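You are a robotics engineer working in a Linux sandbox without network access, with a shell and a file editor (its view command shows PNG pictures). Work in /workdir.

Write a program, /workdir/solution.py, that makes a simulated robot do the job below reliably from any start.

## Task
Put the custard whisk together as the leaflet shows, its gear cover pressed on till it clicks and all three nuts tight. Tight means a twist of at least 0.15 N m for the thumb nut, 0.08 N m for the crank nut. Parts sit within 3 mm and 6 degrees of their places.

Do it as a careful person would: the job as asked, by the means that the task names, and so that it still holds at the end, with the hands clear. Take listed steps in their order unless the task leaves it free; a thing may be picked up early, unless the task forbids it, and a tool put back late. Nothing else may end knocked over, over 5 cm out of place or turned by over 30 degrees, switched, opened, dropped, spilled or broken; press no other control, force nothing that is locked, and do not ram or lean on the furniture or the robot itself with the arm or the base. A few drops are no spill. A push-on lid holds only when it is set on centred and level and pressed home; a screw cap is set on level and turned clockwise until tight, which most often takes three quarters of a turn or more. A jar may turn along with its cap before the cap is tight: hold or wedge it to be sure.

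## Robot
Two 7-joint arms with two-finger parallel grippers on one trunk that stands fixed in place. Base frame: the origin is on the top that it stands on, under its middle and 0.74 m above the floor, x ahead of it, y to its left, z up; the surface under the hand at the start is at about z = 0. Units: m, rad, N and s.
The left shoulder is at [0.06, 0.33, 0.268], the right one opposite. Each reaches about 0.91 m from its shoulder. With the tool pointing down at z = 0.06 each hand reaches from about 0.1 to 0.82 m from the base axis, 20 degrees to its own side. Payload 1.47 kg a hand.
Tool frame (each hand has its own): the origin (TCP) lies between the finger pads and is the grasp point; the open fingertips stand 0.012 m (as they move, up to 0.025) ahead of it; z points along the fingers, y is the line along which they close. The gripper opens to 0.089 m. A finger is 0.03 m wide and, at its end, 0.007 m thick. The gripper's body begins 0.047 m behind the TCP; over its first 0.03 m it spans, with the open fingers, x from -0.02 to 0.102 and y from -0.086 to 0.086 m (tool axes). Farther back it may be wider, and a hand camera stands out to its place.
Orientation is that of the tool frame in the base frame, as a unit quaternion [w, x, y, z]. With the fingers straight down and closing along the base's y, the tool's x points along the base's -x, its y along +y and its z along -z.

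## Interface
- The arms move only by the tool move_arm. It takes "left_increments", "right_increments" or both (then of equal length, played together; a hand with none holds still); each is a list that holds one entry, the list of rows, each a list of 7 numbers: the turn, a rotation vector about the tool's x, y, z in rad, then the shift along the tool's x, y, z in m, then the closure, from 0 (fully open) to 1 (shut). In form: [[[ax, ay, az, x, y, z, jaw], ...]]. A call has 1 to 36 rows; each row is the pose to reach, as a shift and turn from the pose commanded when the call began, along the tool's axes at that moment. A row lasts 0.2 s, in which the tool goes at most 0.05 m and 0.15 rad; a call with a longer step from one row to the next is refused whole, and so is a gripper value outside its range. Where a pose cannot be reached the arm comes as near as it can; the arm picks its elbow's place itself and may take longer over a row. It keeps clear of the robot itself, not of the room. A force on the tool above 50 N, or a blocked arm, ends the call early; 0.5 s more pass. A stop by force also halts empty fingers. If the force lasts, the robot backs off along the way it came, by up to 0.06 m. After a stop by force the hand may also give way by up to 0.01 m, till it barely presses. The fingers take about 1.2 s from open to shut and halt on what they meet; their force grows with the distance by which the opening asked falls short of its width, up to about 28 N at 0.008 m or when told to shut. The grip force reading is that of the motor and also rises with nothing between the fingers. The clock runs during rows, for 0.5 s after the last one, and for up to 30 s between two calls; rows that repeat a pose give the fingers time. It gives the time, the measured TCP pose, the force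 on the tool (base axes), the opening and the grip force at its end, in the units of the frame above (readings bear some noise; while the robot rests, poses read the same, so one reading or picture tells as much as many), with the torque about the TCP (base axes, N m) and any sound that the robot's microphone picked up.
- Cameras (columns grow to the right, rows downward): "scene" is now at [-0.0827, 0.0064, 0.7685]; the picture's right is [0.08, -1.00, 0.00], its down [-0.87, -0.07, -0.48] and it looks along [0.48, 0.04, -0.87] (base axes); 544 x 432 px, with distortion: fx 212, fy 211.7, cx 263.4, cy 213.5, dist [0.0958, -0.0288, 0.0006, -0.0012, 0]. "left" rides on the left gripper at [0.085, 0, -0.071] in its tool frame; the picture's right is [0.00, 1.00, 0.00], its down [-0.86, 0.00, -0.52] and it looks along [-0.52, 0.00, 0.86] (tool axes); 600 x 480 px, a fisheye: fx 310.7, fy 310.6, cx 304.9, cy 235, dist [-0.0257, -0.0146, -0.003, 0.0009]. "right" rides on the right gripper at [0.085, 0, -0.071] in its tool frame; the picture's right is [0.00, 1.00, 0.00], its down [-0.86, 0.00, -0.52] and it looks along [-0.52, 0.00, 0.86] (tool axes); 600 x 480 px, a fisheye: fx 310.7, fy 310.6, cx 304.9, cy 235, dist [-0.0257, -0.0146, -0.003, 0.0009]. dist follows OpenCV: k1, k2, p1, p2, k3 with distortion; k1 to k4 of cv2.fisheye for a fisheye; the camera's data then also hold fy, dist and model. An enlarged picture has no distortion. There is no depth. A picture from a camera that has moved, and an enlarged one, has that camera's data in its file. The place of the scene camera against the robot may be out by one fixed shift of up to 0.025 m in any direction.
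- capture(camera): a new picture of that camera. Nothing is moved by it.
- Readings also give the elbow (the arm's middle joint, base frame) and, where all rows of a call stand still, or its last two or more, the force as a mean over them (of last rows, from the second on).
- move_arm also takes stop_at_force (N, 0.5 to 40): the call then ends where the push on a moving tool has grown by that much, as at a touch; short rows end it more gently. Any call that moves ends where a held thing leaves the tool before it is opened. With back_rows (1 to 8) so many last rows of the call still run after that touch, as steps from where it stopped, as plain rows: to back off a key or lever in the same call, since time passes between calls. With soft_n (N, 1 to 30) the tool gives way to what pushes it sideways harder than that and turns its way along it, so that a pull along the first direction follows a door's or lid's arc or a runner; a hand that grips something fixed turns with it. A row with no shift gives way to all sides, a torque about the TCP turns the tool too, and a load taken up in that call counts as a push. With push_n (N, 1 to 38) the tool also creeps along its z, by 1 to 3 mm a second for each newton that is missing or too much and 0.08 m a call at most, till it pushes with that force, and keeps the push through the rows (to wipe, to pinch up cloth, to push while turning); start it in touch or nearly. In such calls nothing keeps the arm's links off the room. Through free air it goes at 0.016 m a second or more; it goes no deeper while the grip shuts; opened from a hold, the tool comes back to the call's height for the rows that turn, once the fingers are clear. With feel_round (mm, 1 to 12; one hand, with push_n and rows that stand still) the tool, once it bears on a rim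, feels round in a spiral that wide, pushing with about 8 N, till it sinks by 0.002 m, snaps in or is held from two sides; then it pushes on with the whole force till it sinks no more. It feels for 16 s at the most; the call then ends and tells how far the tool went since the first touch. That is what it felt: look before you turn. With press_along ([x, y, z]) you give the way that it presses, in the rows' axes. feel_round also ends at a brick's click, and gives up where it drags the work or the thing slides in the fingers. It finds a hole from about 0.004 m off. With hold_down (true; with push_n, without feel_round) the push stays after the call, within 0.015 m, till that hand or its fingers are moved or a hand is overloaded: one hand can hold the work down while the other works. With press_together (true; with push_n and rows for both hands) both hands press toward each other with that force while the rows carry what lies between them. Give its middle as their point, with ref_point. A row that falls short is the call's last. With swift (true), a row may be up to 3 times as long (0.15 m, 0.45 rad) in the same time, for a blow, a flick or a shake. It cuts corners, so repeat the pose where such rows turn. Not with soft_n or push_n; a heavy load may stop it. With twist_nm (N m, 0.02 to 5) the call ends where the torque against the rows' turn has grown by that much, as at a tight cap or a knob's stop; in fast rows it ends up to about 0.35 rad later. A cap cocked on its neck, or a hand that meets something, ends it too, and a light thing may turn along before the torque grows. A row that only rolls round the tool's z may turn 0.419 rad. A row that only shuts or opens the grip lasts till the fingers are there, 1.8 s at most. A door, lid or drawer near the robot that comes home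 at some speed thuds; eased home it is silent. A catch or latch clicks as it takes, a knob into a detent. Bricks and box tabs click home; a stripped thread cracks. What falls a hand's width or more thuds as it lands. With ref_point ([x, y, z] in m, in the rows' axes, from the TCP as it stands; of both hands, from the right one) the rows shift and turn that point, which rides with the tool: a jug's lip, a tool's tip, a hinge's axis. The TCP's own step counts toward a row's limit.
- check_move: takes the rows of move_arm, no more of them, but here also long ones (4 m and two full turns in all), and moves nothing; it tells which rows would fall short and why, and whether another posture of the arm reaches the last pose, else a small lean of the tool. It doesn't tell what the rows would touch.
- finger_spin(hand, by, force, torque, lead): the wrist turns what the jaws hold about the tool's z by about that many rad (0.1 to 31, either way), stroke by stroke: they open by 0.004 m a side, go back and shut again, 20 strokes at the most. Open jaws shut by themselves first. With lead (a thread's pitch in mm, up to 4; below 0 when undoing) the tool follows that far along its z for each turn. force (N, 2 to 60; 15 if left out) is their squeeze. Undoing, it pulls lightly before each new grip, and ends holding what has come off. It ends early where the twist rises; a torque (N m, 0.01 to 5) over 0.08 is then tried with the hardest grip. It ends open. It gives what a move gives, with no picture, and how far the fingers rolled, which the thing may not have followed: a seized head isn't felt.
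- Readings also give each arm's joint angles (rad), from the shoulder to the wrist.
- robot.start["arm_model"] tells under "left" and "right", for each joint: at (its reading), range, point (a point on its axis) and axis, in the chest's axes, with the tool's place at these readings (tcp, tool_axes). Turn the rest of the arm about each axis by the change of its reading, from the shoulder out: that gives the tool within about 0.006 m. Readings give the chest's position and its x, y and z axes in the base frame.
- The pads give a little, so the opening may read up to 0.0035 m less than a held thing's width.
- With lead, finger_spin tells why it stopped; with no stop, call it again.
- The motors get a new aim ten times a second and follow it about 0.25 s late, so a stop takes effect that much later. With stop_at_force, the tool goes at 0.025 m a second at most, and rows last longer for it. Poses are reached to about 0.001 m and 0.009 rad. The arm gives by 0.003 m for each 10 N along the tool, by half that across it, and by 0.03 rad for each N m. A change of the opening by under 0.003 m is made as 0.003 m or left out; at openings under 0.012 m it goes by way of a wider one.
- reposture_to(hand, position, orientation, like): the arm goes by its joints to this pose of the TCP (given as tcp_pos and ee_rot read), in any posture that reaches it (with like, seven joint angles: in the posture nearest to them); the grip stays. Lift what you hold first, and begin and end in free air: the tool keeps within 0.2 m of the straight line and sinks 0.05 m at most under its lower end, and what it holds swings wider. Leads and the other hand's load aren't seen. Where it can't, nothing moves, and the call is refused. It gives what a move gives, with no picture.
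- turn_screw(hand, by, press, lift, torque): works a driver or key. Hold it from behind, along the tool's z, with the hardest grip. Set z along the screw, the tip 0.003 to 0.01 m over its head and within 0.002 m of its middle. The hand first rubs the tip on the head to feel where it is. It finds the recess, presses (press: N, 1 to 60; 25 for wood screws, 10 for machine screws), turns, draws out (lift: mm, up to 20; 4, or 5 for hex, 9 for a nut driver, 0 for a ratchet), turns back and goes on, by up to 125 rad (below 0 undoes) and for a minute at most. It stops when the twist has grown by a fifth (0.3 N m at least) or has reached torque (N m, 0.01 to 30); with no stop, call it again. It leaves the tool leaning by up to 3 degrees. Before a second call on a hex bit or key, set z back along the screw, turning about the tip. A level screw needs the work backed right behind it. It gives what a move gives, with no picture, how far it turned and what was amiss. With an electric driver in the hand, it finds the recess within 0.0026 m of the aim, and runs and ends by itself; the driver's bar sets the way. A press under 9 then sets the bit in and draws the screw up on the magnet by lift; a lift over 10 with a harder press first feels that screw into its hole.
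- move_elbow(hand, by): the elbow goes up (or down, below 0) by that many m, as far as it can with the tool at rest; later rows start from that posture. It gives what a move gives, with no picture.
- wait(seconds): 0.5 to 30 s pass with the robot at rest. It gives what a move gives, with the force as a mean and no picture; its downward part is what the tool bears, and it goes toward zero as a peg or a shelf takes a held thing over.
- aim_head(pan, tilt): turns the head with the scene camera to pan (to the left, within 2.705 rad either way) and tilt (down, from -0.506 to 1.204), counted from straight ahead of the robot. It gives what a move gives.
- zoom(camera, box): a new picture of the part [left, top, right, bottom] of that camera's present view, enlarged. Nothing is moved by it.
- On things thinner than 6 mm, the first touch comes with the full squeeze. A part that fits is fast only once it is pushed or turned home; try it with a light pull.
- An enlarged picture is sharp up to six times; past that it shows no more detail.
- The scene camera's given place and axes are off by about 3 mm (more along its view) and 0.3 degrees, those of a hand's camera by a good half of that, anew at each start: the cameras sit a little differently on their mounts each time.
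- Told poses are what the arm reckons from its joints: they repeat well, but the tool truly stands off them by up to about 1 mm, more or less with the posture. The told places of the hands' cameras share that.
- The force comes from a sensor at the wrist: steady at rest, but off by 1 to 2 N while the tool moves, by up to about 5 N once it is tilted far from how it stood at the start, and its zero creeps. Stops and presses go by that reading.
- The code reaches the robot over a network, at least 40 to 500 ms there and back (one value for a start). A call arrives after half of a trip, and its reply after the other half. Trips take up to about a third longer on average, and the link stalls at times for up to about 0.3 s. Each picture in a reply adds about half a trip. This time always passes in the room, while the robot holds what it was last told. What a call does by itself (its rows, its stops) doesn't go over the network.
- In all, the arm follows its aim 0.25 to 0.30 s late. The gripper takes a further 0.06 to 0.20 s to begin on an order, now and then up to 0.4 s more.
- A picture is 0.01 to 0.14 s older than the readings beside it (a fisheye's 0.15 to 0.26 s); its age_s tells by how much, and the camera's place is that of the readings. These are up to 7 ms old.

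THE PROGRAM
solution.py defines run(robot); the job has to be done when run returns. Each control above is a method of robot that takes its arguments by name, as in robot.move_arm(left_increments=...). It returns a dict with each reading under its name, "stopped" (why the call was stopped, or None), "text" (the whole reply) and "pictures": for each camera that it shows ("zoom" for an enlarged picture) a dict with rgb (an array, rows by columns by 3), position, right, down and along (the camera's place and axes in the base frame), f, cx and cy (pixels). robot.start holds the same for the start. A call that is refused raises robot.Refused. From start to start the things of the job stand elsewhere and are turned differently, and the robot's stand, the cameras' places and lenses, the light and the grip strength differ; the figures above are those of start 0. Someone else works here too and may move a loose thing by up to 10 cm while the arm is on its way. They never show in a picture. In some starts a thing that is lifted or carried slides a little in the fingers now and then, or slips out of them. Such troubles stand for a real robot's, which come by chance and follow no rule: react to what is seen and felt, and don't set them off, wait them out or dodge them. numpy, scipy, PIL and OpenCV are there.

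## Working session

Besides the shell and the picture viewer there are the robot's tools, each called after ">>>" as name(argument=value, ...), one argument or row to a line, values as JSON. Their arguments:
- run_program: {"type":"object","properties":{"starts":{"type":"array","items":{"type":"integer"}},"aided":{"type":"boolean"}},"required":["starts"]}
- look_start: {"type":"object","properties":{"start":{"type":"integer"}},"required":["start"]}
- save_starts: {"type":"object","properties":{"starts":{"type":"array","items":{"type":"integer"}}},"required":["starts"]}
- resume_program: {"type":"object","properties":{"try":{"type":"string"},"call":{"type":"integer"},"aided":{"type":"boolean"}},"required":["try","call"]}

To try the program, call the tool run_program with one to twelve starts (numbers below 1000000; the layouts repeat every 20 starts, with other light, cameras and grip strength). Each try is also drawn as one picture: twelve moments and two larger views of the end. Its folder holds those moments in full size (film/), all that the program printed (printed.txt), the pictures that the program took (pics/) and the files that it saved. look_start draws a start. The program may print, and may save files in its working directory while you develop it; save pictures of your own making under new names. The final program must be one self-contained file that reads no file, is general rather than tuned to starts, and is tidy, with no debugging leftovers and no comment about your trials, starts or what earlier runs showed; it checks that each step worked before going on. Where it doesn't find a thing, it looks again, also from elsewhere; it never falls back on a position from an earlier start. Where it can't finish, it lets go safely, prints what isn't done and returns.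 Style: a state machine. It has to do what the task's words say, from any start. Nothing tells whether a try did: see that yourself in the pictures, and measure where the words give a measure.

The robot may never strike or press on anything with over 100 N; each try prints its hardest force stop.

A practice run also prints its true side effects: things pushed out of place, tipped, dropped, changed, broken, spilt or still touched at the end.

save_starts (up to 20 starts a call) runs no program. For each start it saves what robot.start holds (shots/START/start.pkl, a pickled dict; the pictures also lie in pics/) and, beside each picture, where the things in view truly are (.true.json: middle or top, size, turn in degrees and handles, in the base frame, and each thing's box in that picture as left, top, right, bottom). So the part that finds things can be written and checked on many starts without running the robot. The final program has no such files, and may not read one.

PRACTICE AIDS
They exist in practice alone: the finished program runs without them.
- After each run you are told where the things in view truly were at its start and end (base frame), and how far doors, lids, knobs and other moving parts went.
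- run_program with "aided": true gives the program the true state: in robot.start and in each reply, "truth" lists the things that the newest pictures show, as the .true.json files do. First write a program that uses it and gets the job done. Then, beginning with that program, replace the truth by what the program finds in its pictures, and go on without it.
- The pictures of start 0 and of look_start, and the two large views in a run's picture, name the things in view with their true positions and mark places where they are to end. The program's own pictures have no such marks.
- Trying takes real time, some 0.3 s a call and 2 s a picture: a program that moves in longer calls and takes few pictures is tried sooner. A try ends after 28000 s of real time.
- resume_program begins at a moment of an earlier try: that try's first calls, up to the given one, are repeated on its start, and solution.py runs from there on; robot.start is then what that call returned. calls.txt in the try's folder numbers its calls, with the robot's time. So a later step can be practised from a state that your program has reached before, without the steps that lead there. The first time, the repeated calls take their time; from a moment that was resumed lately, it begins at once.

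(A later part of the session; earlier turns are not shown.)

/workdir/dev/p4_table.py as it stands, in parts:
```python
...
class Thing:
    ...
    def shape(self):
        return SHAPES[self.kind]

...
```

>>> run_program(
  starts=[101,102,103,105,106,108,113,117],
)

```text
start 101: the program ran to its end; ended at 1546 s after 674 calls; force stops 0; side effects: none; picture: runs/028_start101/film.png
truly, at the start (base frame, m): whisk jar middle [0.239, 0.089, 0.053], turned 12.0 degrees; whisk bridge middle [0.397, 0.476, 0.04], turned -9.0 degrees; beater middle [0.188, 0.239, 0.051], turned 164.0 degrees; small gear middle [0.08, -0.068, 0.006], turned 165.0 degrees; beater middle [0.231, 0.382, 0.061], turned 126.0 degrees; small gear middle [0.218, -0.124, 0.016], turned 96.0 degrees; large gear middle [0.341, -0.304, 0.028], turned -160.0 degrees; crank middle [0.303, -0.37, 0.02], turned -11.0 degrees; thumb nut middle [0.155, 0.473, 0.019], turned 96.0 degrees; thumb nut middle [0.205, 0.564, 0.009], turned 91.0 degrees; gear cover middle [0.328, -0.137, 0.023], turned 143.0 degrees; crank nut middle [0.409, -0.248, 0.008], turned 63.0 degrees; whisk leaflet middle [0.531, 0.097, 0.133], turned -89.0 degrees; beater board middle [0.265, 0.396, 0.014], turned -89.0 degrees; gear board middle [0.268, -0.175, 0.005], turned -90.0 degrees; press base middle [0.455, 0.1, 0.758], turned -90.0 degrees
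truly, at the end (base frame, m): whisk jar middle [0.24, 0.083, 0.053], turned 8.0 degrees; whisk bridge middle [0.241, 0.083, 0.113], turned -172.0 degrees; beater middle [0.278, 0.088, 0.061], turned -179.0 degrees; beater middle [0.204, 0.078, 0.061], turned 92.0 degrees; small gear middle [0.204, 0.078, 0.102], turned 7.0 degrees; large gear middle [0.241, 0.083, 0.114], turned -112.0 degrees; crank middle [0.215, 0.08, 0.138], turned -173.0 degrees; thumb nut middle [0.328, 0.095, 0.107], turned 159.0 degrees; thumb nut middle [0.153, 0.071, 0.107], turned 143.0 degrees; gear cover middle [0.241, 0.083, 0.105], turned -173.0 degrees; crank nut middle [0.241, 0.083, 0.146], turned 65.0 degrees; beater board middle [0.265, 0.396, 0.014], turned -89.0 degrees; gear board middle [0.268, -0.175, 0.005], turned -90.0 degrees
beater: the beater is not where it was
beater: practice drop at [0.2  0.16 0.22]
beater: the beater is not where it was
thumb nut: the left arm did not get where it was sent (stopped in row 17 (left hand): the held thing left the tool; the commanded pose is now the measured one)
thumb nut: the thumb nut is not where it was
small gear: practice drop at [0.21 0.01 0.17]
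small gear: the small gear is not where it was
small gear: practice drop at [ 0.18 -0.09  0.1 ]
small gear: the small gear is not where it was
small gear: the small gear is not where it was
large gear: practice drop at [ 0.31 -0.2   0.19]
large gear: the large gear is not where it was
cover: practice drop at [ 0.28 -0.01  0.18]
cover: the cover is not where it was
crank: practice drop at [ 0.31 -0.37  0.15]
crank: the crank is not where it was
crank nut: practice drop at [ 0.36 -0.15  0.17]
crank nut: the crank nut is not where it was
The whisk is together.

start 102: the program ran to its end; ended at 1177 s after 499 calls; force stops 0; side effects: none; picture: runs/028_start102/film.png
truly, at the start (base frame, m): whisk jar middle [0.369, 0.054, 0.053], turned 90.0 degrees; whisk bridge middle [0.476, 0.401, 0.041], turned -145.0 degrees; beater middle [0.229, 0.266, 0.051], turned 136.0 degrees; small gear middle [0.286, -0.299, 0.016], turned -91.0 degrees; beater middle [0.315, 0.354, 0.061], turned 91.0 degrees; small gear middle [0.355, -0.259, 0.016], turned -35.0 degrees; large gear middle [0.524, -0.24, 0.018], turned -3.0 degrees; crank middle [0.369, -0.422, 0.02], turned -178.0 degrees; thumb nut middle [0.226, 0.385, 0.009], turned -19.0 degrees; thumb nut middle [0.256, 0.055, 0.009], turned 112.0 degrees; gear cover middle [0.234, -0.147, 0.022], turned -127.0 degrees; crank nut middle [0.459, -0.294, 0.018], turned -13.0 degrees; whisk leaflet middle [0.615, 0.055, 0.133], turned -92.0 degrees; gear board middle [0.361, -0.226, 0.005], turned -89.0 degrees; beater board middle [0.365, 0.34, 0.014], turned -89.0 degrees
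truly, at the end (base frame, m): whisk jar middle [0.369, 0.054, 0.053], turned 91.0 degrees; whisk bridge middle [0.37, 0.054, 0.113], turned 91.0 degrees; beater middle [0.369, 0.016, 0.061], turned 83.0 degrees; small gear middle [0.369, 0.091, 0.102], turned -92.0 degrees; beater middle [0.369, 0.091, 0.061], turned 84.0 degrees; small gear middle [0.369, 0.016, 0.102], turned -1.0 degrees; large gear middle [0.37, 0.054, 0.114], turned 150.0 degrees; crank middle [0.369, 0.028, 0.138], turned -90.0 degrees; thumb nut middle [0.368, 0.142, 0.107], turned -143.0 degrees; thumb nut middle [0.37, -0.034, 0.107], turned 142.0 degrees; gear cover middle [0.37, 0.054, 0.105], turned 91.0 degrees; crank nut middle [0.37, 0.054, 0.146], turned 7.0 degrees; beater board middle [0.366, 0.338, 0.014], turned -89.0 degrees; gear board middle [0.361, -0.226, 0.005], turned -89.0 degrees
bridge: practice drop at [0.43 0.26 0.17]
bridge: the bridge is not where it was
thumb nut: practice drop at [0.23 0.42 0.15]
thumb nut: the thumb nut is not where it was
thumb nut: practice drop at [0.2  0.54 0.15]
thumb nut: the thumb nut is not where it was
large gear: practice drop at [ 0.44 -0.07  0.21]
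large gear: the large gear is not where it was
cover: practice drop at [ 0.24 -0.14  0.16]
cover: the cover is not where it was
crank: practice drop at [ 0.38 -0.09  0.19]
crank: the crank is not where it was
crank nut: practice drop at [ 0.44 -0.22  0.21]
crank nut: the crank nut is not where it was
The whisk is together.

start 103: the program ran to its end; ended at 1055 s after 473 calls; force stops 0; side effects: none; picture: runs/028_start103/film.png
truly, at the start (base frame, m): whisk jar middle [0.331, 0.096, 0.053], turned 120.0 degrees; whisk bridge middle [0.29, 0.558, 0.031], turned -178.0 degrees; beater middle [0.483, 0.229, 0.051], turned 100.0 degrees; small gear middle [0.384, -0.405, 0.006], turned -12.0 degrees; beater middle [0.421, 0.346, 0.025], turned 179.0 degrees; small gear middle [0.354, -0.148, 0.016], turned -96.0 degrees; large gear middle [0.363, -0.248, 0.028], turned 65.0 degrees; crank middle [0.243, -0.08, 0.03], turned 44.0 degrees; thumb nut middle [0.36, 0.485, 0.019], turned 45.0 degrees; thumb nut middle [0.346, 0.291, 0.019], turned -87.0 degrees; gear cover middle [0.449, -0.117, 0.023], turned -84.0 degrees; crank nut middle [0.48, -0.224, 0.018], turned -125.0 degrees; gear board middle [0.368, -0.175, 0.005], turned -90.0 degrees; whisk leaflet middle [0.621, 0.12, 0.133], turned -91.0 degrees
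truly, at the end (base frame, m): whisk jar middle [0.331, 0.096, 0.053], turned 120.0 degrees; whisk bridge middle [0.29, 0.558, 0.031], turned -178.0 degrees; beater middle [0.327, 0.087, 0.025], turned 27.0 degrees; small gear middle [0.384, -0.405, 0.006], turned -12.0 degrees; beater middle [0.352, 0.062, 0.063], turned -18.0 degrees; small gear middle [0.354, -0.148, 0.016], turned -96.0 degrees; large gear middle [0.363, -0.248, 0.028], turned 65.0 degrees; crank middle [0.243, -0.08, 0.03], turned 44.0 degrees; thumb nut middle [0.36, 0.485, 0.019], turned 45.0 degrees; thumb nut middle [0.346, 0.291, 0.019], turned -87.0 degrees; gear cover middle [0.449, -0.117, 0.023], turned -84.0 degrees; crank nut middle [0.48, -0.224, 0.018], turned -125.0 degrees; beater board middle [0.368, 0.375, 0.014], turned -90.0 degrees; gear board middle [0.368, -0.175, 0.005], turned -90.0 degrees
beater: practice drop at [0.36 0.08 0.22]
beater: the beater is not where it was
beater: the beater is not where it was
beater: the beater is not where it was
beater: the beater is not where it was
beater: the beater is not where it was
beater: the beater is not where it was
beater: it is not home
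beater: the beater is not where it was
beater: the beater is not where it was
beater: the beater is not where it was
beater: the beater is not where it was
beater: the beater is not where it was
beater: the beater is not where it was
beater: the beater cannot be taken as it lies
beater: the beater cannot be taken as it lies
beater: the beater cannot be taken as it lies
beater: the beater cannot be taken as it lies
beater: the beater is not where it was
beater: the beater is not where it was
beater: the beater is not where it was
Not done: beater, bridge, thumb nut, thumb nut, small gear, small gear, large gear, cover, crank, crank nut

start 105: the program ran to its end; ended at 2265 s after 1096 calls; force stops 0; side effects: none; picture: runs/028_start105/film.png
truly, at the start (base frame, m): whisk jar middle [0.371, 0.206, 0.053], turned -90.0 degrees; whisk bridge middle [0.468, 0.507, 0.04], turned -20.0 degrees; beater middle [0.237, 0.374, 0.025], turned 36.0 degrees; small gear middle [0.492, -0.192, 0.015], turned -36.0 degrees; beater middle [0.307, 0.413, 0.025], turned 60.0 degrees; small gear middle [0.318, -0.133, 0.016], turned 17.0 degrees; large gear middle [0.219, 0.11, 0.018], turned -163.0 degrees; crank middle [0.225, 0.003, 0.026], turned -168.0 degrees; thumb nut middle [0.222, 0.586, 0.019], turned -42.0 degrees; thumb nut middle [0.486, 0.261, 0.009], turned 25.0 degrees; gear cover middle [0.431, -0.057, 0.023], turned -102.0 degrees; crank nut middle [0.397, -0.171, 0.018], turned 72.0 degrees; beater board middle [0.334, 0.468, 0.014], turned -86.0 degrees; whisk leaflet middle [0.622, 0.179, 0.133], turned -90.0 degrees; gear board middle [0.368, -0.075, 0.005], turned -90.0 degrees
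truly, at the end (base frame, m): 
beater: practice drop at [0.31 0.47 0.16]
beater: the beater is not where it was
thumb nut: practice drop at [0.26 0.48 0.21]
thumb nut: the thumb nut is not where it was
small gear: the small gear does not lie as it did
small gear: the small gear is not where it was
small gear: practice drop at [ 0.52 -0.2   0.1 ]
small gear: the small gear is not where it was
large gear: practice drop at [0.37 0.2  0.23]
large gear: it is not home
large gear: the large gear is not where it was
large gear: it was not found
large gear: it was not found
large gear: it was not found
large gear: it was not found
large gear: it was not found
large gear: it was not found
SKIPPED large gear
cover: practice drop at [0.36 0.17 0.19]
cover: the cover is not where it was
cover: it does not go into its seat
cover: it does not go into its seat
cover: it does not go into its seat
cover: it does not go into its seat
cover: it does not go into its seat
cover: it does not go into its seat
cover: it does not go into its seat
cover: it does not go into its seat
cover: it does not go into its seat
cover: it does not go into its seat
cover: it does not go into its seat
SKIPPED cover
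crank: practice drop at [0.27 0.04 0.17]
crank: the crank is not where it was
crank: min() iterable argument is empty
crank: min() iterable argument is empty
crank: min() iterable argument is empty
crank: min() iterable argument is empty
crank: min() iterable argument is empty
SKIPPED crank
The whisk is together.

start 106: the program ran to its end; ended at 1861 s after 723 calls; force stops 0; side effects: none; picture: runs/028_start106/film.png
truly, at the start (base frame, m): whisk jar middle [0.332, -0.007, 0.053], turned 97.0 degrees; whisk bridge middle [0.426, 0.42, 0.041], turned 7.0 degrees; beater middle [0.212, 0.38, 0.019], turned -19.0 degrees; small gear middle [0.427, -0.372, 0.016], turned -21.0 degrees; beater middle [0.367, 0.294, 0.025], turned 105.0 degrees; small gear middle [0.31, -0.246, 0.016], turned 45.0 degrees; large gear middle [0.431, -0.44, 0.018], turned 156.0 degrees; crank middle [0.388, -0.179, 0.03], turned 87.0 degrees; thumb nut middle [0.301, 0.196, 0.019], turned -22.0 degrees; thumb nut middle [0.237, 0.445, 0.009], turned -37.0 degrees; gear cover middle [0.189, -0.226, 0.018], turned -103.0 degrees; crank nut middle [0.309, -0.355, 0.018], turned 169.0 degrees; gear board middle [0.351, -0.276, 0.005], turned -89.0 degrees; whisk leaflet middle [0.626, 0.059, 0.133], turned -91.0 degrees; beater board middle [0.352, 0.295, 0.014], turned -82.0 degrees
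truly, at the end (base frame, m): 
thumb nut: practice drop at [0.41 0.34 0.17]
thumb nut: the thumb nut is not where it was
thumb nut: practice drop at [0.31 0.15 0.17]
thumb nut: the thumb nut is not where it was
large gear: practice drop at [ 0.38 -0.23  0.2 ]
large gear: the large gear is not where it was
cover: practice drop at [ 0.23 -0.16  0.17]
cover: the cover is not where it was
cover: it does not go into its seat
cover: it does not go into its seat
cover: it does not go into its seat
cover: it does not go into its seat
cover: it does not go into its seat
cover: it does not go into its seat
cover: it does not go into its seat
cover: it does not go into its seat
cover: it does not go into its seat
cover: it does not go into its seat
cover: it does not go into its seat
SKIPPED cover
crank: practice drop at [ 0.37 -0.13  0.17]
crank: the crank is not where it was
crank: the right arm has no clear way
crank: the crank cannot be taken as it lies
crank: the right arm has no clear way
crank: the cover is in the way
crank: the right arm has no clear way
crank: the crank cannot be taken as it lies
crank: the right arm has no clear way
crank: the crank cannot be taken as it lies
SKIPPED crank
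crank nut: practice drop at [ 0.33 -0.11  0.19]
crank nut: the crank nut is not where it was
The whisk is together.

start 108: the program ran to its end; ended at 746 s after 367 calls; force stops 0; side effects: none; picture: runs/028_start108/film.png
truly, at the start (base frame, m): whisk jar middle [0.413, 0.101, 0.053], turned -79.0 degrees; whisk bridge middle [0.51, 0.439, 0.04], turned -11.0 degrees; beater middle [0.417, 0.292, 0.025], turned 8.0 degrees; small gear middle [0.434, -0.309, 0.016], turned 69.0 degrees; beater middle [0.389, 0.35, 0.025], turned 8.0 degrees; small gear middle [0.339, -0.166, 0.016], turned 172.0 degrees; large gear middle [0.301, -0.281, 0.028], turned 78.0 degrees; crank middle [0.411, -0.124, 0.03], turned 80.0 degrees; thumb nut middle [0.52, 0.343, 0.009], turned 157.0 degrees; thumb nut middle [0.214, 0.256, 0.009], turned -91.0 degrees; gear cover middle [0.513, -0.213, 0.018], turned -87.0 degrees; crank nut middle [0.243, -0.068, 0.018], turned -163.0 degrees; gear board middle [0.368, -0.186, 0.005], turned -87.0 degrees; whisk leaflet middle [0.621, 0.087, 0.133], turned -90.0 degrees; beater board middle [0.368, 0.375, 0.014], turned -90.0 degrees
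truly, at the end (base frame, m): whisk jar middle [0.413, 0.101, 0.053], turned -79.0 degrees; whisk bridge middle [0.51, 0.439, 0.04], turned -11.0 degrees; beater middle [0.42, 0.064, 0.061], turned 12.0 degrees; small gear middle [0.434, -0.309, 0.016], turned 69.0 degrees; beater middle [0.436, 0.148, 0.086], turned 76.0 degrees; small gear middle [0.339, -0.166, 0.016], turned 172.0 degrees; large gear middle [0.301, -0.281, 0.028], turned 78.0 degrees; crank middle [0.411, -0.124, 0.03], turned 80.0 degrees; thumb nut middle [0.52, 0.343, 0.009], turned 157.0 degrees; thumb nut middle [0.214, 0.256, 0.009], turned -91.0 degrees; gear cover middle [0.513, -0.213, 0.018], turned -87.0 degrees; crank nut middle [0.243, -0.068, 0.018], turned -163.0 degrees; beater board middle [0.368, 0.375, 0.014], turned -90.0 degrees; gear board middle [0.368, -0.186, 0.005], turned -87.0 degrees
beater: practice drop at [0.36 0.3  0.16]
beater: the beater is not where it was
beater: practice drop at [0.39 0.13 0.21]
beater: it is not home
beater: the beater is not where it was
beater: the beater is not where it was
beater: the beater is not where it was
beater: the beater is not where it was
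beater: the beater is not where it was
beater: the beater is not where it was
beater: the beater is not where it was
beater: the beater is not where it was
beater: the beater is not where it was
beater: the beater is not where it was
beater: the beater is not where it was
beater: the beater is not where it was
beater: the beater is not where it was
Not done: beater, bridge, thumb nut, thumb nut, small gear, small gear, large gear, cover, crank, crank nut

start 113: the program ran to its end; ended at 1490 s after 655 calls; force stops 0; side effects: none; picture: runs/028_start113/film.png
truly, at the start (base frame, m): whisk jar middle [0.309, 0.035, 0.053], turned -93.0 degrees; whisk bridge middle [0.322, 0.405, 0.041], turned -85.0 degrees; beater middle [0.389, 0.237, 0.019], turned -180.0 degrees; small gear middle [0.181, 0.08, 0.006], turned -134.0 degrees; beater middle [0.218, 0.34, 0.061], turned 90.0 degrees; small gear middle [0.286, -0.241, 0.016], turned -97.0 degrees; large gear middle [0.401, -0.336, 0.023], turned 7.0 degrees; crank middle [0.171, -0.403, 0.012], turned -17.0 degrees; thumb nut middle [0.326, 0.21, 0.019], turned -3.0 degrees; thumb nut middle [0.127, 0.211, 0.009], turned 144.0 degrees; gear cover middle [0.114, -0.108, 0.019], turned 150.0 degrees; crank nut middle [0.305, -0.423, 0.008], turned -26.0 degrees; whisk leaflet middle [0.524, 0.005, 0.133], turned -93.0 degrees; beater board middle [0.268, 0.325, 0.014], turned -90.0 degrees; gear board middle [0.261, -0.223, 0.005], turned -91.0 degrees
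truly, at the end (base frame, m): whisk jar middle [0.31, 0.035, 0.053], turned -93.0 degrees; whisk bridge middle [0.309, 0.036, 0.113], turned -93.0 degrees; beater middle [0.312, 0.073, 0.061], turned -1.0 degrees; small gear middle [0.312, 0.073, 0.102], turned 178.0 degrees; beater middle [0.308, -0.002, 0.061], turned -2.0 degrees; small gear middle [0.307, -0.002, 0.102], turned -3.0 degrees; large gear middle [0.309, 0.035, 0.114], turned 27.0 degrees; crank middle [0.308, 0.009, 0.138], turned -94.0 degrees; thumb nut middle [0.314, 0.123, 0.107], turned -57.0 degrees; thumb nut middle [0.305, -0.053, 0.107], turned -141.0 degrees; gear cover middle [0.309, 0.036, 0.105], turned 87.0 degrees; crank nut middle [0.309, 0.036, 0.146], turned -94.0 degrees; gear board middle [0.261, -0.223, 0.005], turned -91.0 degrees; beater board middle [0.268, 0.325, 0.014], turned -90.0 degrees
beater: the grasp does not suit it after all
beater: the grasp does not suit it after all
thumb nut: practice drop at [0.32 0.13 0.21]
thumb nut: the thumb nut is not where it was
thumb nut: the right arm has no clear way
thumb nut: the right arm has no clear way
thumb nut: the left arm has no clear way
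thumb nut: practice drop at [0.34 0.22 0.19]
thumb nut: the thumb nut is not where it was
thumb nut: something is in the fingers' way
large gear: practice drop at [ 0.34 -0.08  0.22]
large gear: the large gear is not where it was
cover: practice drop at [ 0.22 -0.03  0.18]
cover: the cover is not where it was
crank: the crank does not lie as it did
crank: practice drop at [ 0.21 -0.4   0.16]
crank: the crank is not where it was
crank: the right arm has no clear way
crank: the right arm has no clear way
crank: the right arm did not get where it was sent (stopped in row 7 (right hand): the held thing left the tool; the commanded pose is now the measured one)
crank: the crank is not where it was
crank nut: practice drop at [ 0.33 -0.39  0.16]
crank nut: the crank nut is not where it was
crank nut: the grasp does not suit it after all
crank nut: the right arm did not get where it was sent (stopped in row 7 (right hand): the held thing left the tool; the commanded pose is now the measured one)
crank nut: the crank nut is not where it was
The whisk is together.

start 117: the program ran to its end; ended at 1526 s after 734 calls; force stops 0; side effects: none; picture: runs/028_start117/film.png
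truly, at the start (base frame, m): whisk jar middle [0.31, 0.052, 0.053], turned 172.0 degrees; whisk bridge middle [0.451, 0.37, 0.04], turned -179.0 degrees; beater middle [0.485, 0.305, 0.051], turned 5.0 degrees; small gear middle [0.274, -0.145, 0.016], turned -106.0 degrees; beater middle [0.302, 0.277, 0.025], turned 39.0 degrees; small gear middle [0.285, -0.203, 0.016], turned -67.0 degrees; large gear middle [0.28, -0.398, 0.018], turned -15.0 degrees; crank middle [0.144, -0.179, 0.012], turned 82.0 degrees; thumb nut middle [0.163, -0.036, 0.009], turned -14.0 degrees; thumb nut middle [0.272, 0.484, 0.009], turned 157.0 degrees; gear cover middle [0.435, -0.258, 0.022], turned -32.0 degrees; crank nut middle [0.29, -0.097, 0.018], turned 136.0 degrees; whisk leaflet middle [0.567, 0.059, 0.133], turned -89.0 degrees; beater board middle [0.308, 0.316, 0.014], turned -92.0 degrees; gear board middle [0.309, -0.218, 0.005], turned -93.0 degrees
truly, at the end (base frame, m): whisk jar middle [0.314, 0.053, 0.053], turned 177.0 degrees; whisk bridge middle [0.314, 0.054, 0.113], turned 177.0 degrees; beater middle [0.352, 0.052, 0.061], turned -142.0 degrees; small gear middle [0.277, 0.056, 0.102], turned 22.0 degrees; beater middle [0.277, 0.055, 0.061], turned 19.0 degrees; small gear middle [0.351, 0.053, 0.102], turned -144.0 degrees; large gear middle [0.314, 0.054, 0.114], turned 156.0 degrees; crank middle [0.501, 0.358, 0.02], turned 24.0 degrees; thumb nut middle [0.402, 0.049, 0.107], turned -8.0 degrees; thumb nut middle [0.226, 0.058, 0.107], turned -177.0 degrees; gear cover middle [0.322, -0.26, 0.023], turned 31.0 degrees; crank nut middle [0.314, 0.054, 0.146], turned 87.0 degrees; gear board middle [0.309, -0.218, 0.005], turned -93.0 degrees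; beater board middle [0.308, 0.316, 0.014], turned -92.0 degrees
beater: practice drop at [0.28 0.14 0.23]
beater: the beater is not where it was
bridge: practice drop at [0.32 0.09 0.18]
bridge: the bridge is not where it was
thumb nut: practice drop at [0.38 0.11 0.18]
thumb nut: the thumb nut is not where it was
thumb nut: the left arm did not get where it was sent (stopped in row 7 (left hand): the held thing left the tool; the commanded pose is now the measured one)
thumb nut: the thumb nut is not where it was
thumb nut: practice drop at [0.37 0.25 0.15]
thumb nut: the thumb nut is not where it was
large gear: practice drop at [ 0.29 -0.26  0.19]
large gear: the large gear is not where it was
cover: practice drop at [0.34 0.02 0.19]
cover: the cover is not where it was
cover: it does not go into its seat
cover: it does not go into its seat
cover: it does not go into its seat
cover: the cover is not where it was
cover: it was not found
cover: it was not found
cover: the cover is not where it was
cover: it was not found
cover: it was not found
SKIPPED cover
crank: practice drop at [ 0.16 -0.12  0.16]
crank: the crank is not where it was
crank: the left arm has no clear way
crank: the left arm has no clear way
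crank: the left arm has no clear way
crank: the left arm has no clear way
crank: the left arm has no clear way
crank: the left arm has no clear way
crank: the left arm has no clear way
crank: the left arm has no clear way
crank: the left arm has no clear way
crank: the left arm has no clear way
crank: the left arm has no clear way
crank: the left arm has no clear way
crank: the left arm has no clear way
crank: the left arm has no clear way
SKIPPED crank
crank nut: practice drop at [0.3  0.   0.19]
crank nut: the crank nut is not where it was
The whisk is together.
```

```bash
cd /workdir && cat tools/sf.py | head -20 && for s in 106 117 105; do echo "=== $s"; grep -n -E 'cover' runs/028_start$s/log.txt | grep -E 'look cover|pick cover|held cover|drop|seat' | head -14 | cut -c1-150; done
```

```text
# sf.py run cols size pattern...  montage of fit overlays
import sys,glob,cv2,numpy as np
run,cols,N=sys.argv[1],int(sys.argv[2]),int(sys.argv[3]); fs=[]
for p in sys.argv[4:]: fs+=sorted(glob.glob(f'/workdir/runs/{run}/fits/*{p}*'))
M=np.zeros(((len(fs)+cols-1)//cols*N,cols*N,3),np.uint8)
for k,f in enumerate(fs):
    im=cv2.imread(f); s=N/max(im.shape[:2]); im=cv2.resize(im,None,fx=s,fy=s,interpolation=cv2.INTER_AREA)[:N,:N]
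    M[k//cols*N:k//cols*N+im.shape[0],k%cols*N:k%cols*N+im.shape[1]]=im
cv2.imwrite('/workdir/v/a.png',M)
=== 106
575:[1212] == look cover call 308
578:[1225]    look cover [0.61] [ 191.7 -225.9    5.6] t10.8 y76.9
586:[1252]    pick cover [0.69 0.61] [ 191.6 -225.9    5.1] t10.8 y76.9
596:[1269] !!! cover: practice drop at [ 0.23 -0.16  0.17]
611:[1318]    look cover [0.73] [ 150.5 -119.6    0.9] t0.1 y66.5
613:[1318] == look cover call 335
618:[1340]    look cover [0.62] [ 151.5 -121.2    1. ] t2.1 y66.8
624:[1349]    pick cover [0.64 0.59] [ 151.3 -120.2    1.3] t1.5 y66.5
635:[1373]    held cover [0.6] [333.3  -6.6 164.5] t1.6 y-82.5
641:[1379]    held cover [0.57] [332.1  -6.9 150.3] t0.2 y-82.5
658:[1458] !!! cover: it does not go into its seat
663:[1472]    held cover [0.59] [332.2  -8.1 165.7] t0.4 y-82.4
669:[1480]    held cover [0.56] [332.   -7.6 150.6] t0.2 y-82.3
685:[1612] !!! cover: it does not go into its seat
=== 117
665:[1585] == look cover call 377
668:[1599]    look cover [0.69] [ 432.3 -257.9    9.4] t7.9 y148.0
675:[1619]    pick cover [0.58 0.59] [ 432.7 -258.3   10.7] t8.3 y148.0
686:[1651] !!! cover: practice drop at [0.34 0.02 0.19]
697:[1680] == look cover call 399
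701:[1706]    look cover [0.46] [421.4 -68.5   4.5] t5.5 y115.9
708:[1726]    pick cover [0.41 0.31] [422.  -68.3   5.1] t5.4 y117.0
720:[1766]    held cover [0.47] [309.5  53.3 161. ] t3.5 y-7.4
726:[1775]    held cover [0.49] [308.5  52.6 150.4] t0.2 y-7.8
742:[1851] !!! cover: it does not go into its seat
748:[1879]    held cover [0.48] [309.5  52.8 165.5] t0.2 y172.2
754:[1887]    held cover [0.48] [310.1  52.5 150.9] t0.4 y171.7
770:[1954] !!! cover: it does not go into its seat
775:[1976]    held cover [0.48] [310.2  52.1 166.1] t0.3 y172.2
=== 105
860:[2035] == look cover call 606
863:[2049]    look cover [0.7] [430.5 -56.4  10.3] t0.4 y77.6
869:[2060]    pick cover [0.75 0.7 ] [430.8 -56.4  10.5] t0.3 y77.6
880:[2084] !!! cover: practice drop at [0.36 0.17 0.19]
891:[2104] == look cover call 627
894:[2118]    look cover [0.63] [240.6  88.    6.9] t12.2 y68.4
902:[2134]    pick cover [0.6 0.6] [240.9  88.2   7.4] t12.4 y68.3
913:[2154]    held cover [0.59] [370.5 206.  162.8] t0.2 y90.8
919:[2160]    held cover [0.56] [370.2 207.3 148.7] t0.2 y90.8
936:[2269] !!! cover: it does not go into its seat
941:[2284]    held cover [0.58] [369.9 206.  164.7] t0.4 y90.9
947:[2290]    held cover [0.57] [370.1 206.  149.4] t0.3 y90.9
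963:[2430] !!! cover: it does not go into its seat
968:[2448]    held cover [0.59] [370.5 206.2 164.9] t1.1 y91.0
```

```bash
cd /workdir && python3 - <<'E'
import glob,cv2,numpy as np
ims=[]
for s in (106,117,105):
    fs=sorted(glob.glob(f'runs/028_start{s}/fits/*look_cover*'))[:3]+sorted(glob.glob(f'runs/028_start{s}/fits/*held_cover*'))[:1]
    for f in fs[:4]:
        im=cv2.imread(f); k=390/max(im.shape[:2]); im=cv2.resize(im,None,fx=k,fy=k,interpolation=cv2.INTER_AREA); c=np.zeros((390,390,3),np.uint8); c[:im.shape[0],:im.shape[1]]=im[:390,:390]; ims.append(c)
M=np.vstack([np.hstack(ims[i:i+4]) for i in range(0,12,4)]); cv2.imwrite('v/a.png',M)
E
```

```text
(no output)
```

View /workdir/v/a.png

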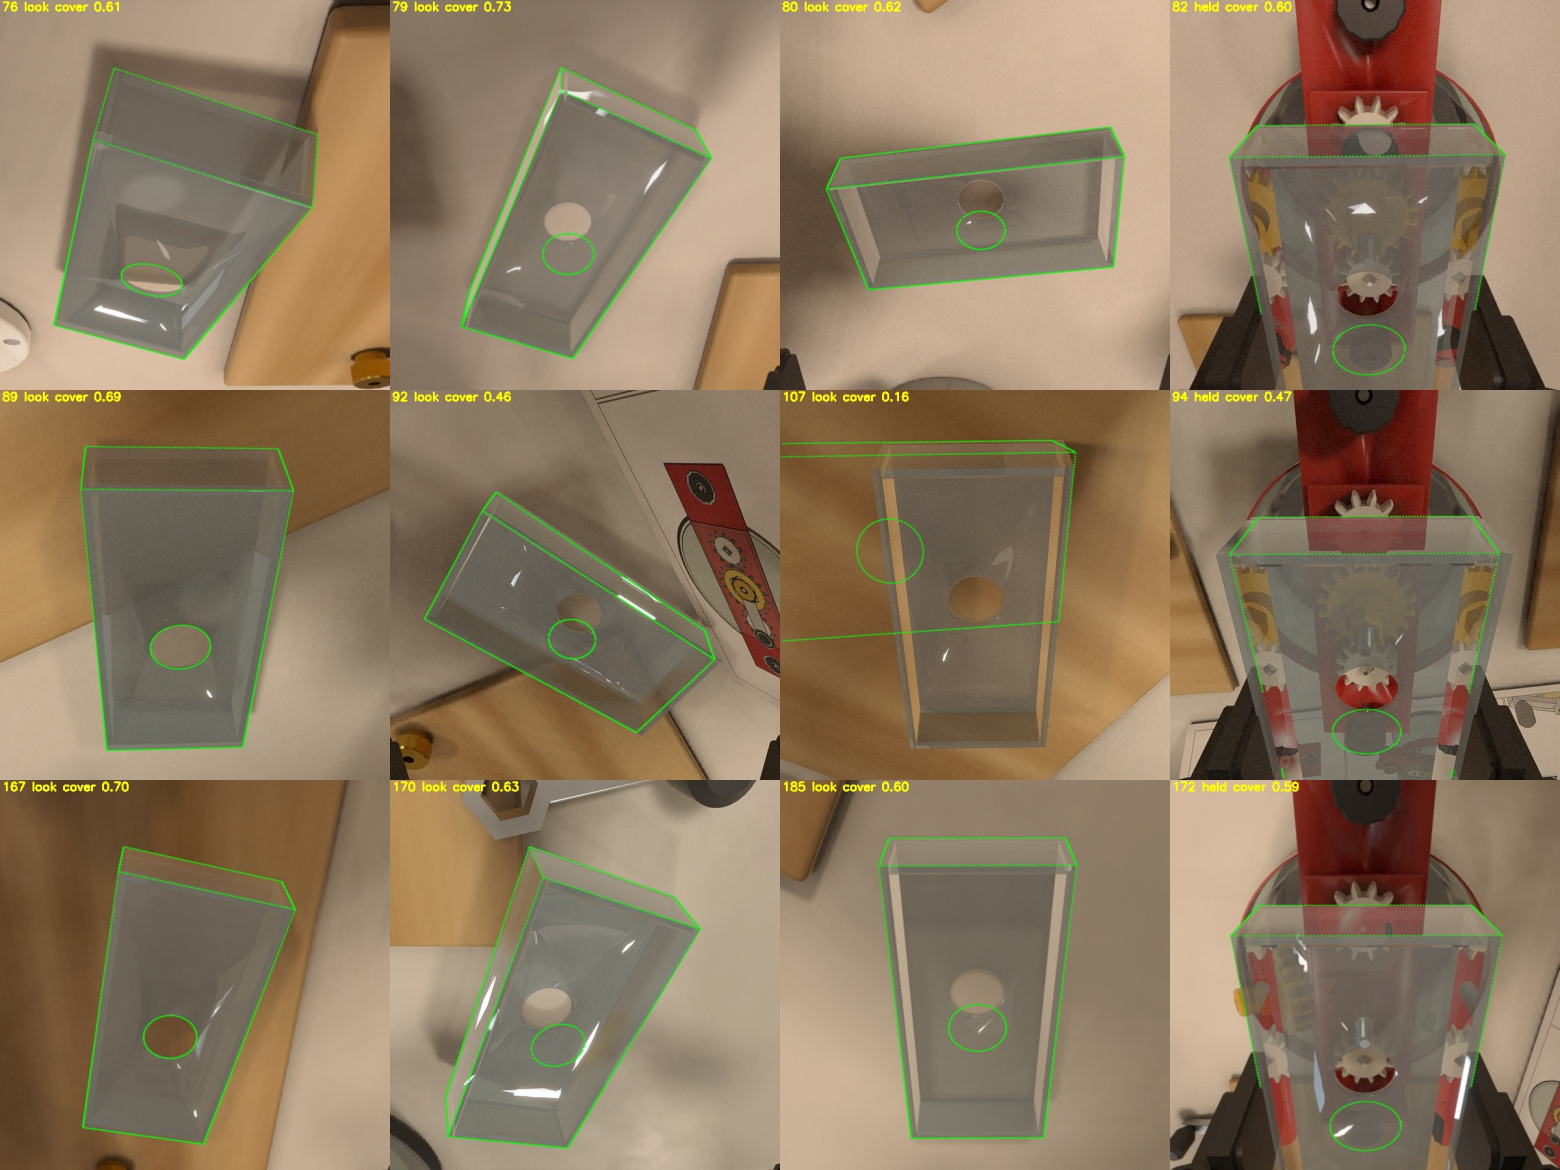

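```bash
cd /workdir && for s in 106 117; do echo "=== $s"; n=$(grep -n 'crank: practice drop' runs/028_start$s/log.txt | cut -d: -f1); tail -n +$n runs/028_start$s/log.txt | grep -v -E 'zoom|== ' | cut -c8-250 | awk '!s[substr($0,6,90)]++' | head -42; done
```

```text
=== 106
!!! crank: practice drop at [ 0.37 -0.13  0.17]
#605 wait {'seconds': 1} []
#606 R 7 {'stop_at_force': 20} dt2.6 [ 365.6 -128.9  211.1] F [0.6 0.2 0.7] M [-0.04  0.1   0.01] op0.0 q7 1.09 
!!! crank: the crank is not where it was
#608 R 8  dt3.4 [ 467.  -178.5  168.8] F [0.6 0.4 0.9] M [-0.12  0.    0.07] op88.8 q7 0.36 
   crank [0.44] [ 323.7 -124.6   12.7] t89.6 y-171.1
   crank [0.35] [ 337.3 -126.4   18.6] t93.4 y-165.2
   crank [0.03] [356.1 -18.9  62. ] t158.6 y-62.9
#611 R 20  dt4.1 [ 329.3 -480.1  299.2] F [0.8 0.4 0.9] M [-0.11  0.12  0.04] op88.8 q7 -1.51 
#613 L 20  dt4.5 [ 278.9 -119.8  151. ] F [-0.8  0.3  0.3] M [-0.06 -0.1  -0.02] op88.8 q7 -1.23 
#614 L 3  dt1.3 [ 279.5 -119.5  117.1] F [-0.8  1.   0.7] M [-0.15 -0.11 -0.04] op88.8 q7 -1.20 
   look crank [0.53] [ 321.9 -125.1   13.4] t90.1 y-171.3
#617 L 20  dt4.5 [327.7 562.1 294.1] F [-1.   0.7  0.6] M [-0.09 -0.14  0.03] op88.8 q7 -2.13 
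#618 L 3  dt1.5 [330.  599.5 301.5] F [-1.   0.7  0.2] M [-0.1  -0.13  0.02] op88.8 q7 -2.20 
plan right fitting False cost 1.82 open 39  pitch -130 [ 264.7 -115.5   31.3] t140.0 y-84.4
!!! crank: the right arm has no clear way
!!! crank: the crank cannot be taken as it lies
#621 R 14  dt3.0 [280.6 -88.7 152.4] F [ 0.6 -0.2  0.5] M [0.03 0.08 0.  ] op88.8 q7 -0.97 
   look crank [0.63] [ 322.7 -123.7   13.5] t89.7 y-171.9
plan right fitting False cost 2.01 open 39  pitch -130 [ 265.4 -115.    31.7] t139.7 y-85.9
!!! crank: the cover is in the way
#624 R 8  dt2.4 [ 160.4 -120.   130.6] F [0.6 0.3 0.5] M [-0.03  0.08  0.  ] op88.8 q7 -0.33 
   look cover [0.73] [ 160.3 -139.1    1.1] t0.1 y120.4
plan right fitting False cost 0.15 open 76  pitch -20 [ 158.5 -136.    26.9] t160.0 y120.4
#627 R 20  dt4.6 [ 152.7 -123.6  152.5] F [1.1 0.2 0.7] M [ 0.    0.16 -0.04] op76.0 q7 1.93 
#628 R 6  dt1.9 [ 151.4 -124.7   64.5] F [1.  0.2 0.8] M [ 0.01  0.15 -0.03] op76.0 q7 2.27 
   pick cover [0.67 0.73] [ 160.2 -139.4    1.4] t0.0 y120.4
   moved 0.4 mm 0.0 deg
#630 R 5 {'stop_at_force': 8} dt2.1 [ 154.3 -129.9   47.2] F [0.8 0.2 0.9] M [ 0.02  0.13 -0.02] op76.0 q7 2.29 
#631 R 9 {'stop_at_force': 6} dt2.4 [ 158.  -136.2   26.9] F [1.  0.3 0.7] M [-0.01  0.14 -0.04] op76.0 q7 2.35 
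#632 R 1  dt2.4 [ 158.1 -136.1   27. ] F [1.2 0.3 0.9] M [-0.02  0.16 -0.04] op58.0 q7 2.35 
#633 R 7  dt3.6 [ 157.9 -136.2   72.4] F [1.  0.2 0. ] M [ 0.    0.14 -0.04] op58.0 q7 2.21 
#635 R 19  dt6.8 [ 559.4 -319.7   75.3] F [0.7 0.2 0.3] M [-0.01  0.1  -0.01] op58.0 q7 1.94 
   held cover [0.64] [ 559.5 -320.7   49.3] t7.7 y90.2
   grip change 0 [ 0.91 -0.02  0.2 ] [-0.2  -0.07 -0.2 ]
#638 R 2 {'stop_at_force': 10} dt2.4 [ 560.  -318.3   54.9] F [0.9 0.3 0.2] M [-0.04  0.13 -0.01] op58.0 q7 1.97 
#639 R 24 {'stop_at_force': 5} dt7.7 [ 559.8 -317.3   35.2] F [1.  0.4 0.6] M [-0.06  0.15 -0.02] op58.0 q7 1.98 ["stopped in row 24 (right hand): the force on the tool changed by as much as was asked; the commanded pose now lies on the row's 
#640 R 1  dt1.4 [ 559.8 -317.3   35.2] F [1.1 0.4 0.8] M [-0.03  0.15 -0.02] op67.2 q7 1.98 
#641 R 7  dt2.0 [ 559.5 -304.6   93.8] F [0.7 0.2 0.7] M [ 0.    0.11 -0.01] op67.2 q7 1.94 
#643 R 13  dt3.5 [ 293.9 -171.1  100.8] F [1.  0.6 0.9] M [-0.18  0.13  0.09] op88.8 q7 1.05 
   look crank [0.59] [ 322.8 -126.1   13.2] t90.7 y-171.5
plan right fitting False cost 1.61 open 39  pitch -130 [ 265.6 -116.9   31.5] t140.7 y-84.8
=== 117
!!! crank: practice drop at [ 0.16 -0.12  0.16]
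#627 wait {'seconds': 1} []
#628 L 7 {'stop_at_force': 20} dt3.4 [ 179.4 -133.7  190.2] F [-0.6 -0.5 -0.4] M [ 0.08 -0.02 -0.03] op0.0 q7 -2.53 
!!! crank: the crank is not where it was
#630 L 20  dt5.4 [331.2 599.4 300.6] F [-0.3 -0.9 -0.3] M [ 0.1  -0.05  0.04] op0.0 q7 -1.88 
#631 L 2  dt1.4 [331.1 599.4 300.6] F [-0.5 -0.5 -0.5] M [ 0.06 -0.07  0.06] op0.0 q7 -1.88 
#633 R 16  dt4.8 [ 200.  -143.3  202.4] F [ 0.1 -0.6 -0.4] M [ 0.09  0.02 -0.01] op88.8 q7 0.83 
   crank [0.64] [ 41.2 -45.9  12.7] t88.2 y-27.4
   crank [0.21] [-9.7 51.7 14. ] t97.2 y-31.5
   crank [0.02] [330.5  52.6  17.4] t88.3 y-106.3
#636 R 8  dt2.8 [117.5 -74.6 100.9] F [-0.5 -0.8 -0.1] M [ 0.11 -0.05 -0.07] op88.8 q7 0.61 
   look crank [0.59] [ 43.6 -47.   13.8] t90.0 y-27.2
#639 R 18  dt5.0 [ 330.5 -480.5  298.2] F [ 0.1 -0.6 -0.5] M [0.09 0.01 0.01] op88.8 q7 -1.23 
plan left fitting False cost 0.71 open 39  pitch -80 [  77.1 -104.    30.1] t169.8 y87.7
#641 L 20  dt4.8 [320.4  -6.8 191.1] F [-0.6 -0.5 -0.7] M [ 0.07 -0.07  0.03] op38.9 q7 -0.86 
#642 L 11  dt2.4 [  76.  -110.    70.5] F [-0.6 -0.5 -0.4] M [ 0.08 -0.08  0.02] op38.9 q7 -0.48 
   pick crank [0.19 0.46] [ 43.  -49.3  14.4] t89.9 y-27.1
   moved 2.1 mm 0.2 deg
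#644 L 5 {'stop_at_force': 8} dt2.0 [  75.8 -109.1   51.4] F [-0.6 -0.4 -0.3] M [ 0.08 -0.08  0.03] op38.9 q7 -0.47 
#645 L 9 {'stop_at_force': 6} dt2.1 [  76.4 -105.7   30.4] F [-0.6 -0.3 -0.5] M [ 0.06 -0.08  0.02] op38.9 q7 -0.48 
#646 L 1  dt1.5 [  76.3 -105.8   30.5] F [-0.7 -0.5 -0.4] M [ 0.09 -0.08  0.03] op20.8 q7 -0.48 
#647 L 7  dt2.6 [  76.2 -105.9   75.2] F [-0.7 -0.2 -1.3] M [ 0.03 -0.1   0.02] op20.8 q7 -0.46 
!!! crank: the left arm has no clear way
#648 L 6 {'stop_at_force': 20} dt26.7 [  76.  -105.7  114.8] F [-0.7 -0.4 -1.1] M [ 0.06 -0.1   0.02] op20.8 q7 -0.45 
#650 L 20  dt10.8 [519.7 302.6 171.2] F [-0.5 -0.1 -1. ] M [ 0.   -0.08  0.1 ] op20.8 q7 -1.37 
#651 L 6  dt4.4 [521.  381.5  85.9] F [-0.5 -0.5 -0.9] M [ 0.04 -0.06  0.12] op20.8 q7 -1.58 
   held crank [0.23] [476.4 348.1  39.5] t18.6 y30.8
   grip change 0 [-1.22  1.36  7.83] [-0.2   5.18 -3.11]
#654 L 2 {'stop_at_force': 10} dt2.5 [518.4 385.6  70.9] F [-0.6 -0.2 -1.1] M [ 0.   -0.07  0.11] op20.8 q7 -1.62 
#655 L 24 {'stop_at_force': 5} dt7.5 [518.6 385.1  49. ] F [-0.5 -0.3 -0.9] M [ 0.02 -0.06  0.11] op20.8 q7 -1.65 
#656 L 1  dt1.6 [518.6 385.1  49.1] F [-0.6 -0.3 -0.2] M [ 0.   -0.07  0.12] op29.5 q7 -1.65 
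#657 L 7  dt2.5 [492.5 429.7  80.3] F [-0.5 -0.2 -0.3] M [-0.01 -0.06  0.1 ] op29.5 q7 -1.66 
!!! SKIPPED crank
#659 L 13  dt3.6 [330.9 602.1 299.3] F [-0.7 -0.3 -0.3] M [ 0.04 -0.1   0.06] op29.5 q7 -1.88 
#661 R 15  dt3.2 [279.4 -80.7 108. ] F [-0.1 -0.9 -0.3] M [ 0.14 -0.02  0.02] op88.8 q7 -0.76 
   look crank nut [0.35] [288.2 -95.8  12. ] t1.2 y-112.4
plan right fitting True cost 0.52 open 41  pitch -0 [288.2 -95.9  40.8] t180.0 y161.0
#664 R 20  dt4.7 [287.2 -96.5  80.3] F [ 0.4 -0.4 -0.3] M [0.07 0.06 0.01] op40.0 q7 0.67 
   pick crank nut [0.34 0.29] [289.7 -96.8  10.6] t1.6 y-119.3
   moved 2.3 mm 0.0 deg
#666 R 5 {'stop_at_force': 8} dt2.1 [288.8 -97.3  60.9] F [ 0.1 -0.7 -0.3] M [0.11 0.02 0.01] op40.4 q7 0.61 
#667 R 9 {'stop_at_force': 6} dt2.8 [289.2 -97.4  39.3] F [ 0.2 -0.5 -0.1] M [0.08 0.03 0.01] op40.0 q7 0.55 
```

```bash
cd /workdir && python3 tools/sf.py 028_start101 4 390 seated_small seated_large seated_cover && grep -E 'seated|sits|drop|not where' runs/028_start101/log.txt | cut -c1-130 | sed -n 8,30p
```

```text
[ 635]    sits [-0.6 -0.3  0.2] t0.3 y-0.3
[ 776]    seated bridge [0.57] [239.7  83.   82.4] t0.7 y7.9
[ 776]    sits [-0.   0.4 -0.3] t1.0 y0.1
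[ 916] !!! thumb nut: the thumb nut is not where it was
[1031]    seated thumb nut [0.36] [151.6  72.1  99.7] t1.3 y17.3
[1031]    sits [-1.2  0.3  8. ] t1.1 y0.7
[1282]    seated thumb nut [0.35] [326.   94.8 100.3] t1.3 y8.2
[1282]    sits [-1.1 -0.4  7.5] t1.5 y-0.1
[1341] !!! small gear: practice drop at [0.21 0.01 0.17]
[1345] !!! small gear: the small gear is not where it was
[1456]    seated small gear [0.65] [203.3  78.   98.2] t0.2 y-82.6
[1456]    sits [-0.4  0.1  1.7] t0.1 y-0.5
[1548] !!! small gear: practice drop at [ 0.18 -0.09  0.1 ]
[1553] !!! small gear: the small gear is not where it was
[1597] !!! small gear: the small gear is not where it was
[1811]    seated small gear [0.66] [277.2  87.6  98.2] t0.2 y-82.6
[1811]    sits [ 0.1 -0.3  1.3] t0.3 y-0.4
[1865] !!! large gear: practice drop at [ 0.31 -0.2   0.19]
[1871] !!! large gear: the large gear is not where it was
[1992]    seated large gear [0.53] [241.4  83.7  97.9] t0.2 y127.6
[1992]    sits [ 0.4 -0.4  2.1] t0.3 y-0.3
[2038] !!! cover: practice drop at [ 0.28 -0.01  0.18]
[2043] !!! cover: the cover is not where it was
```

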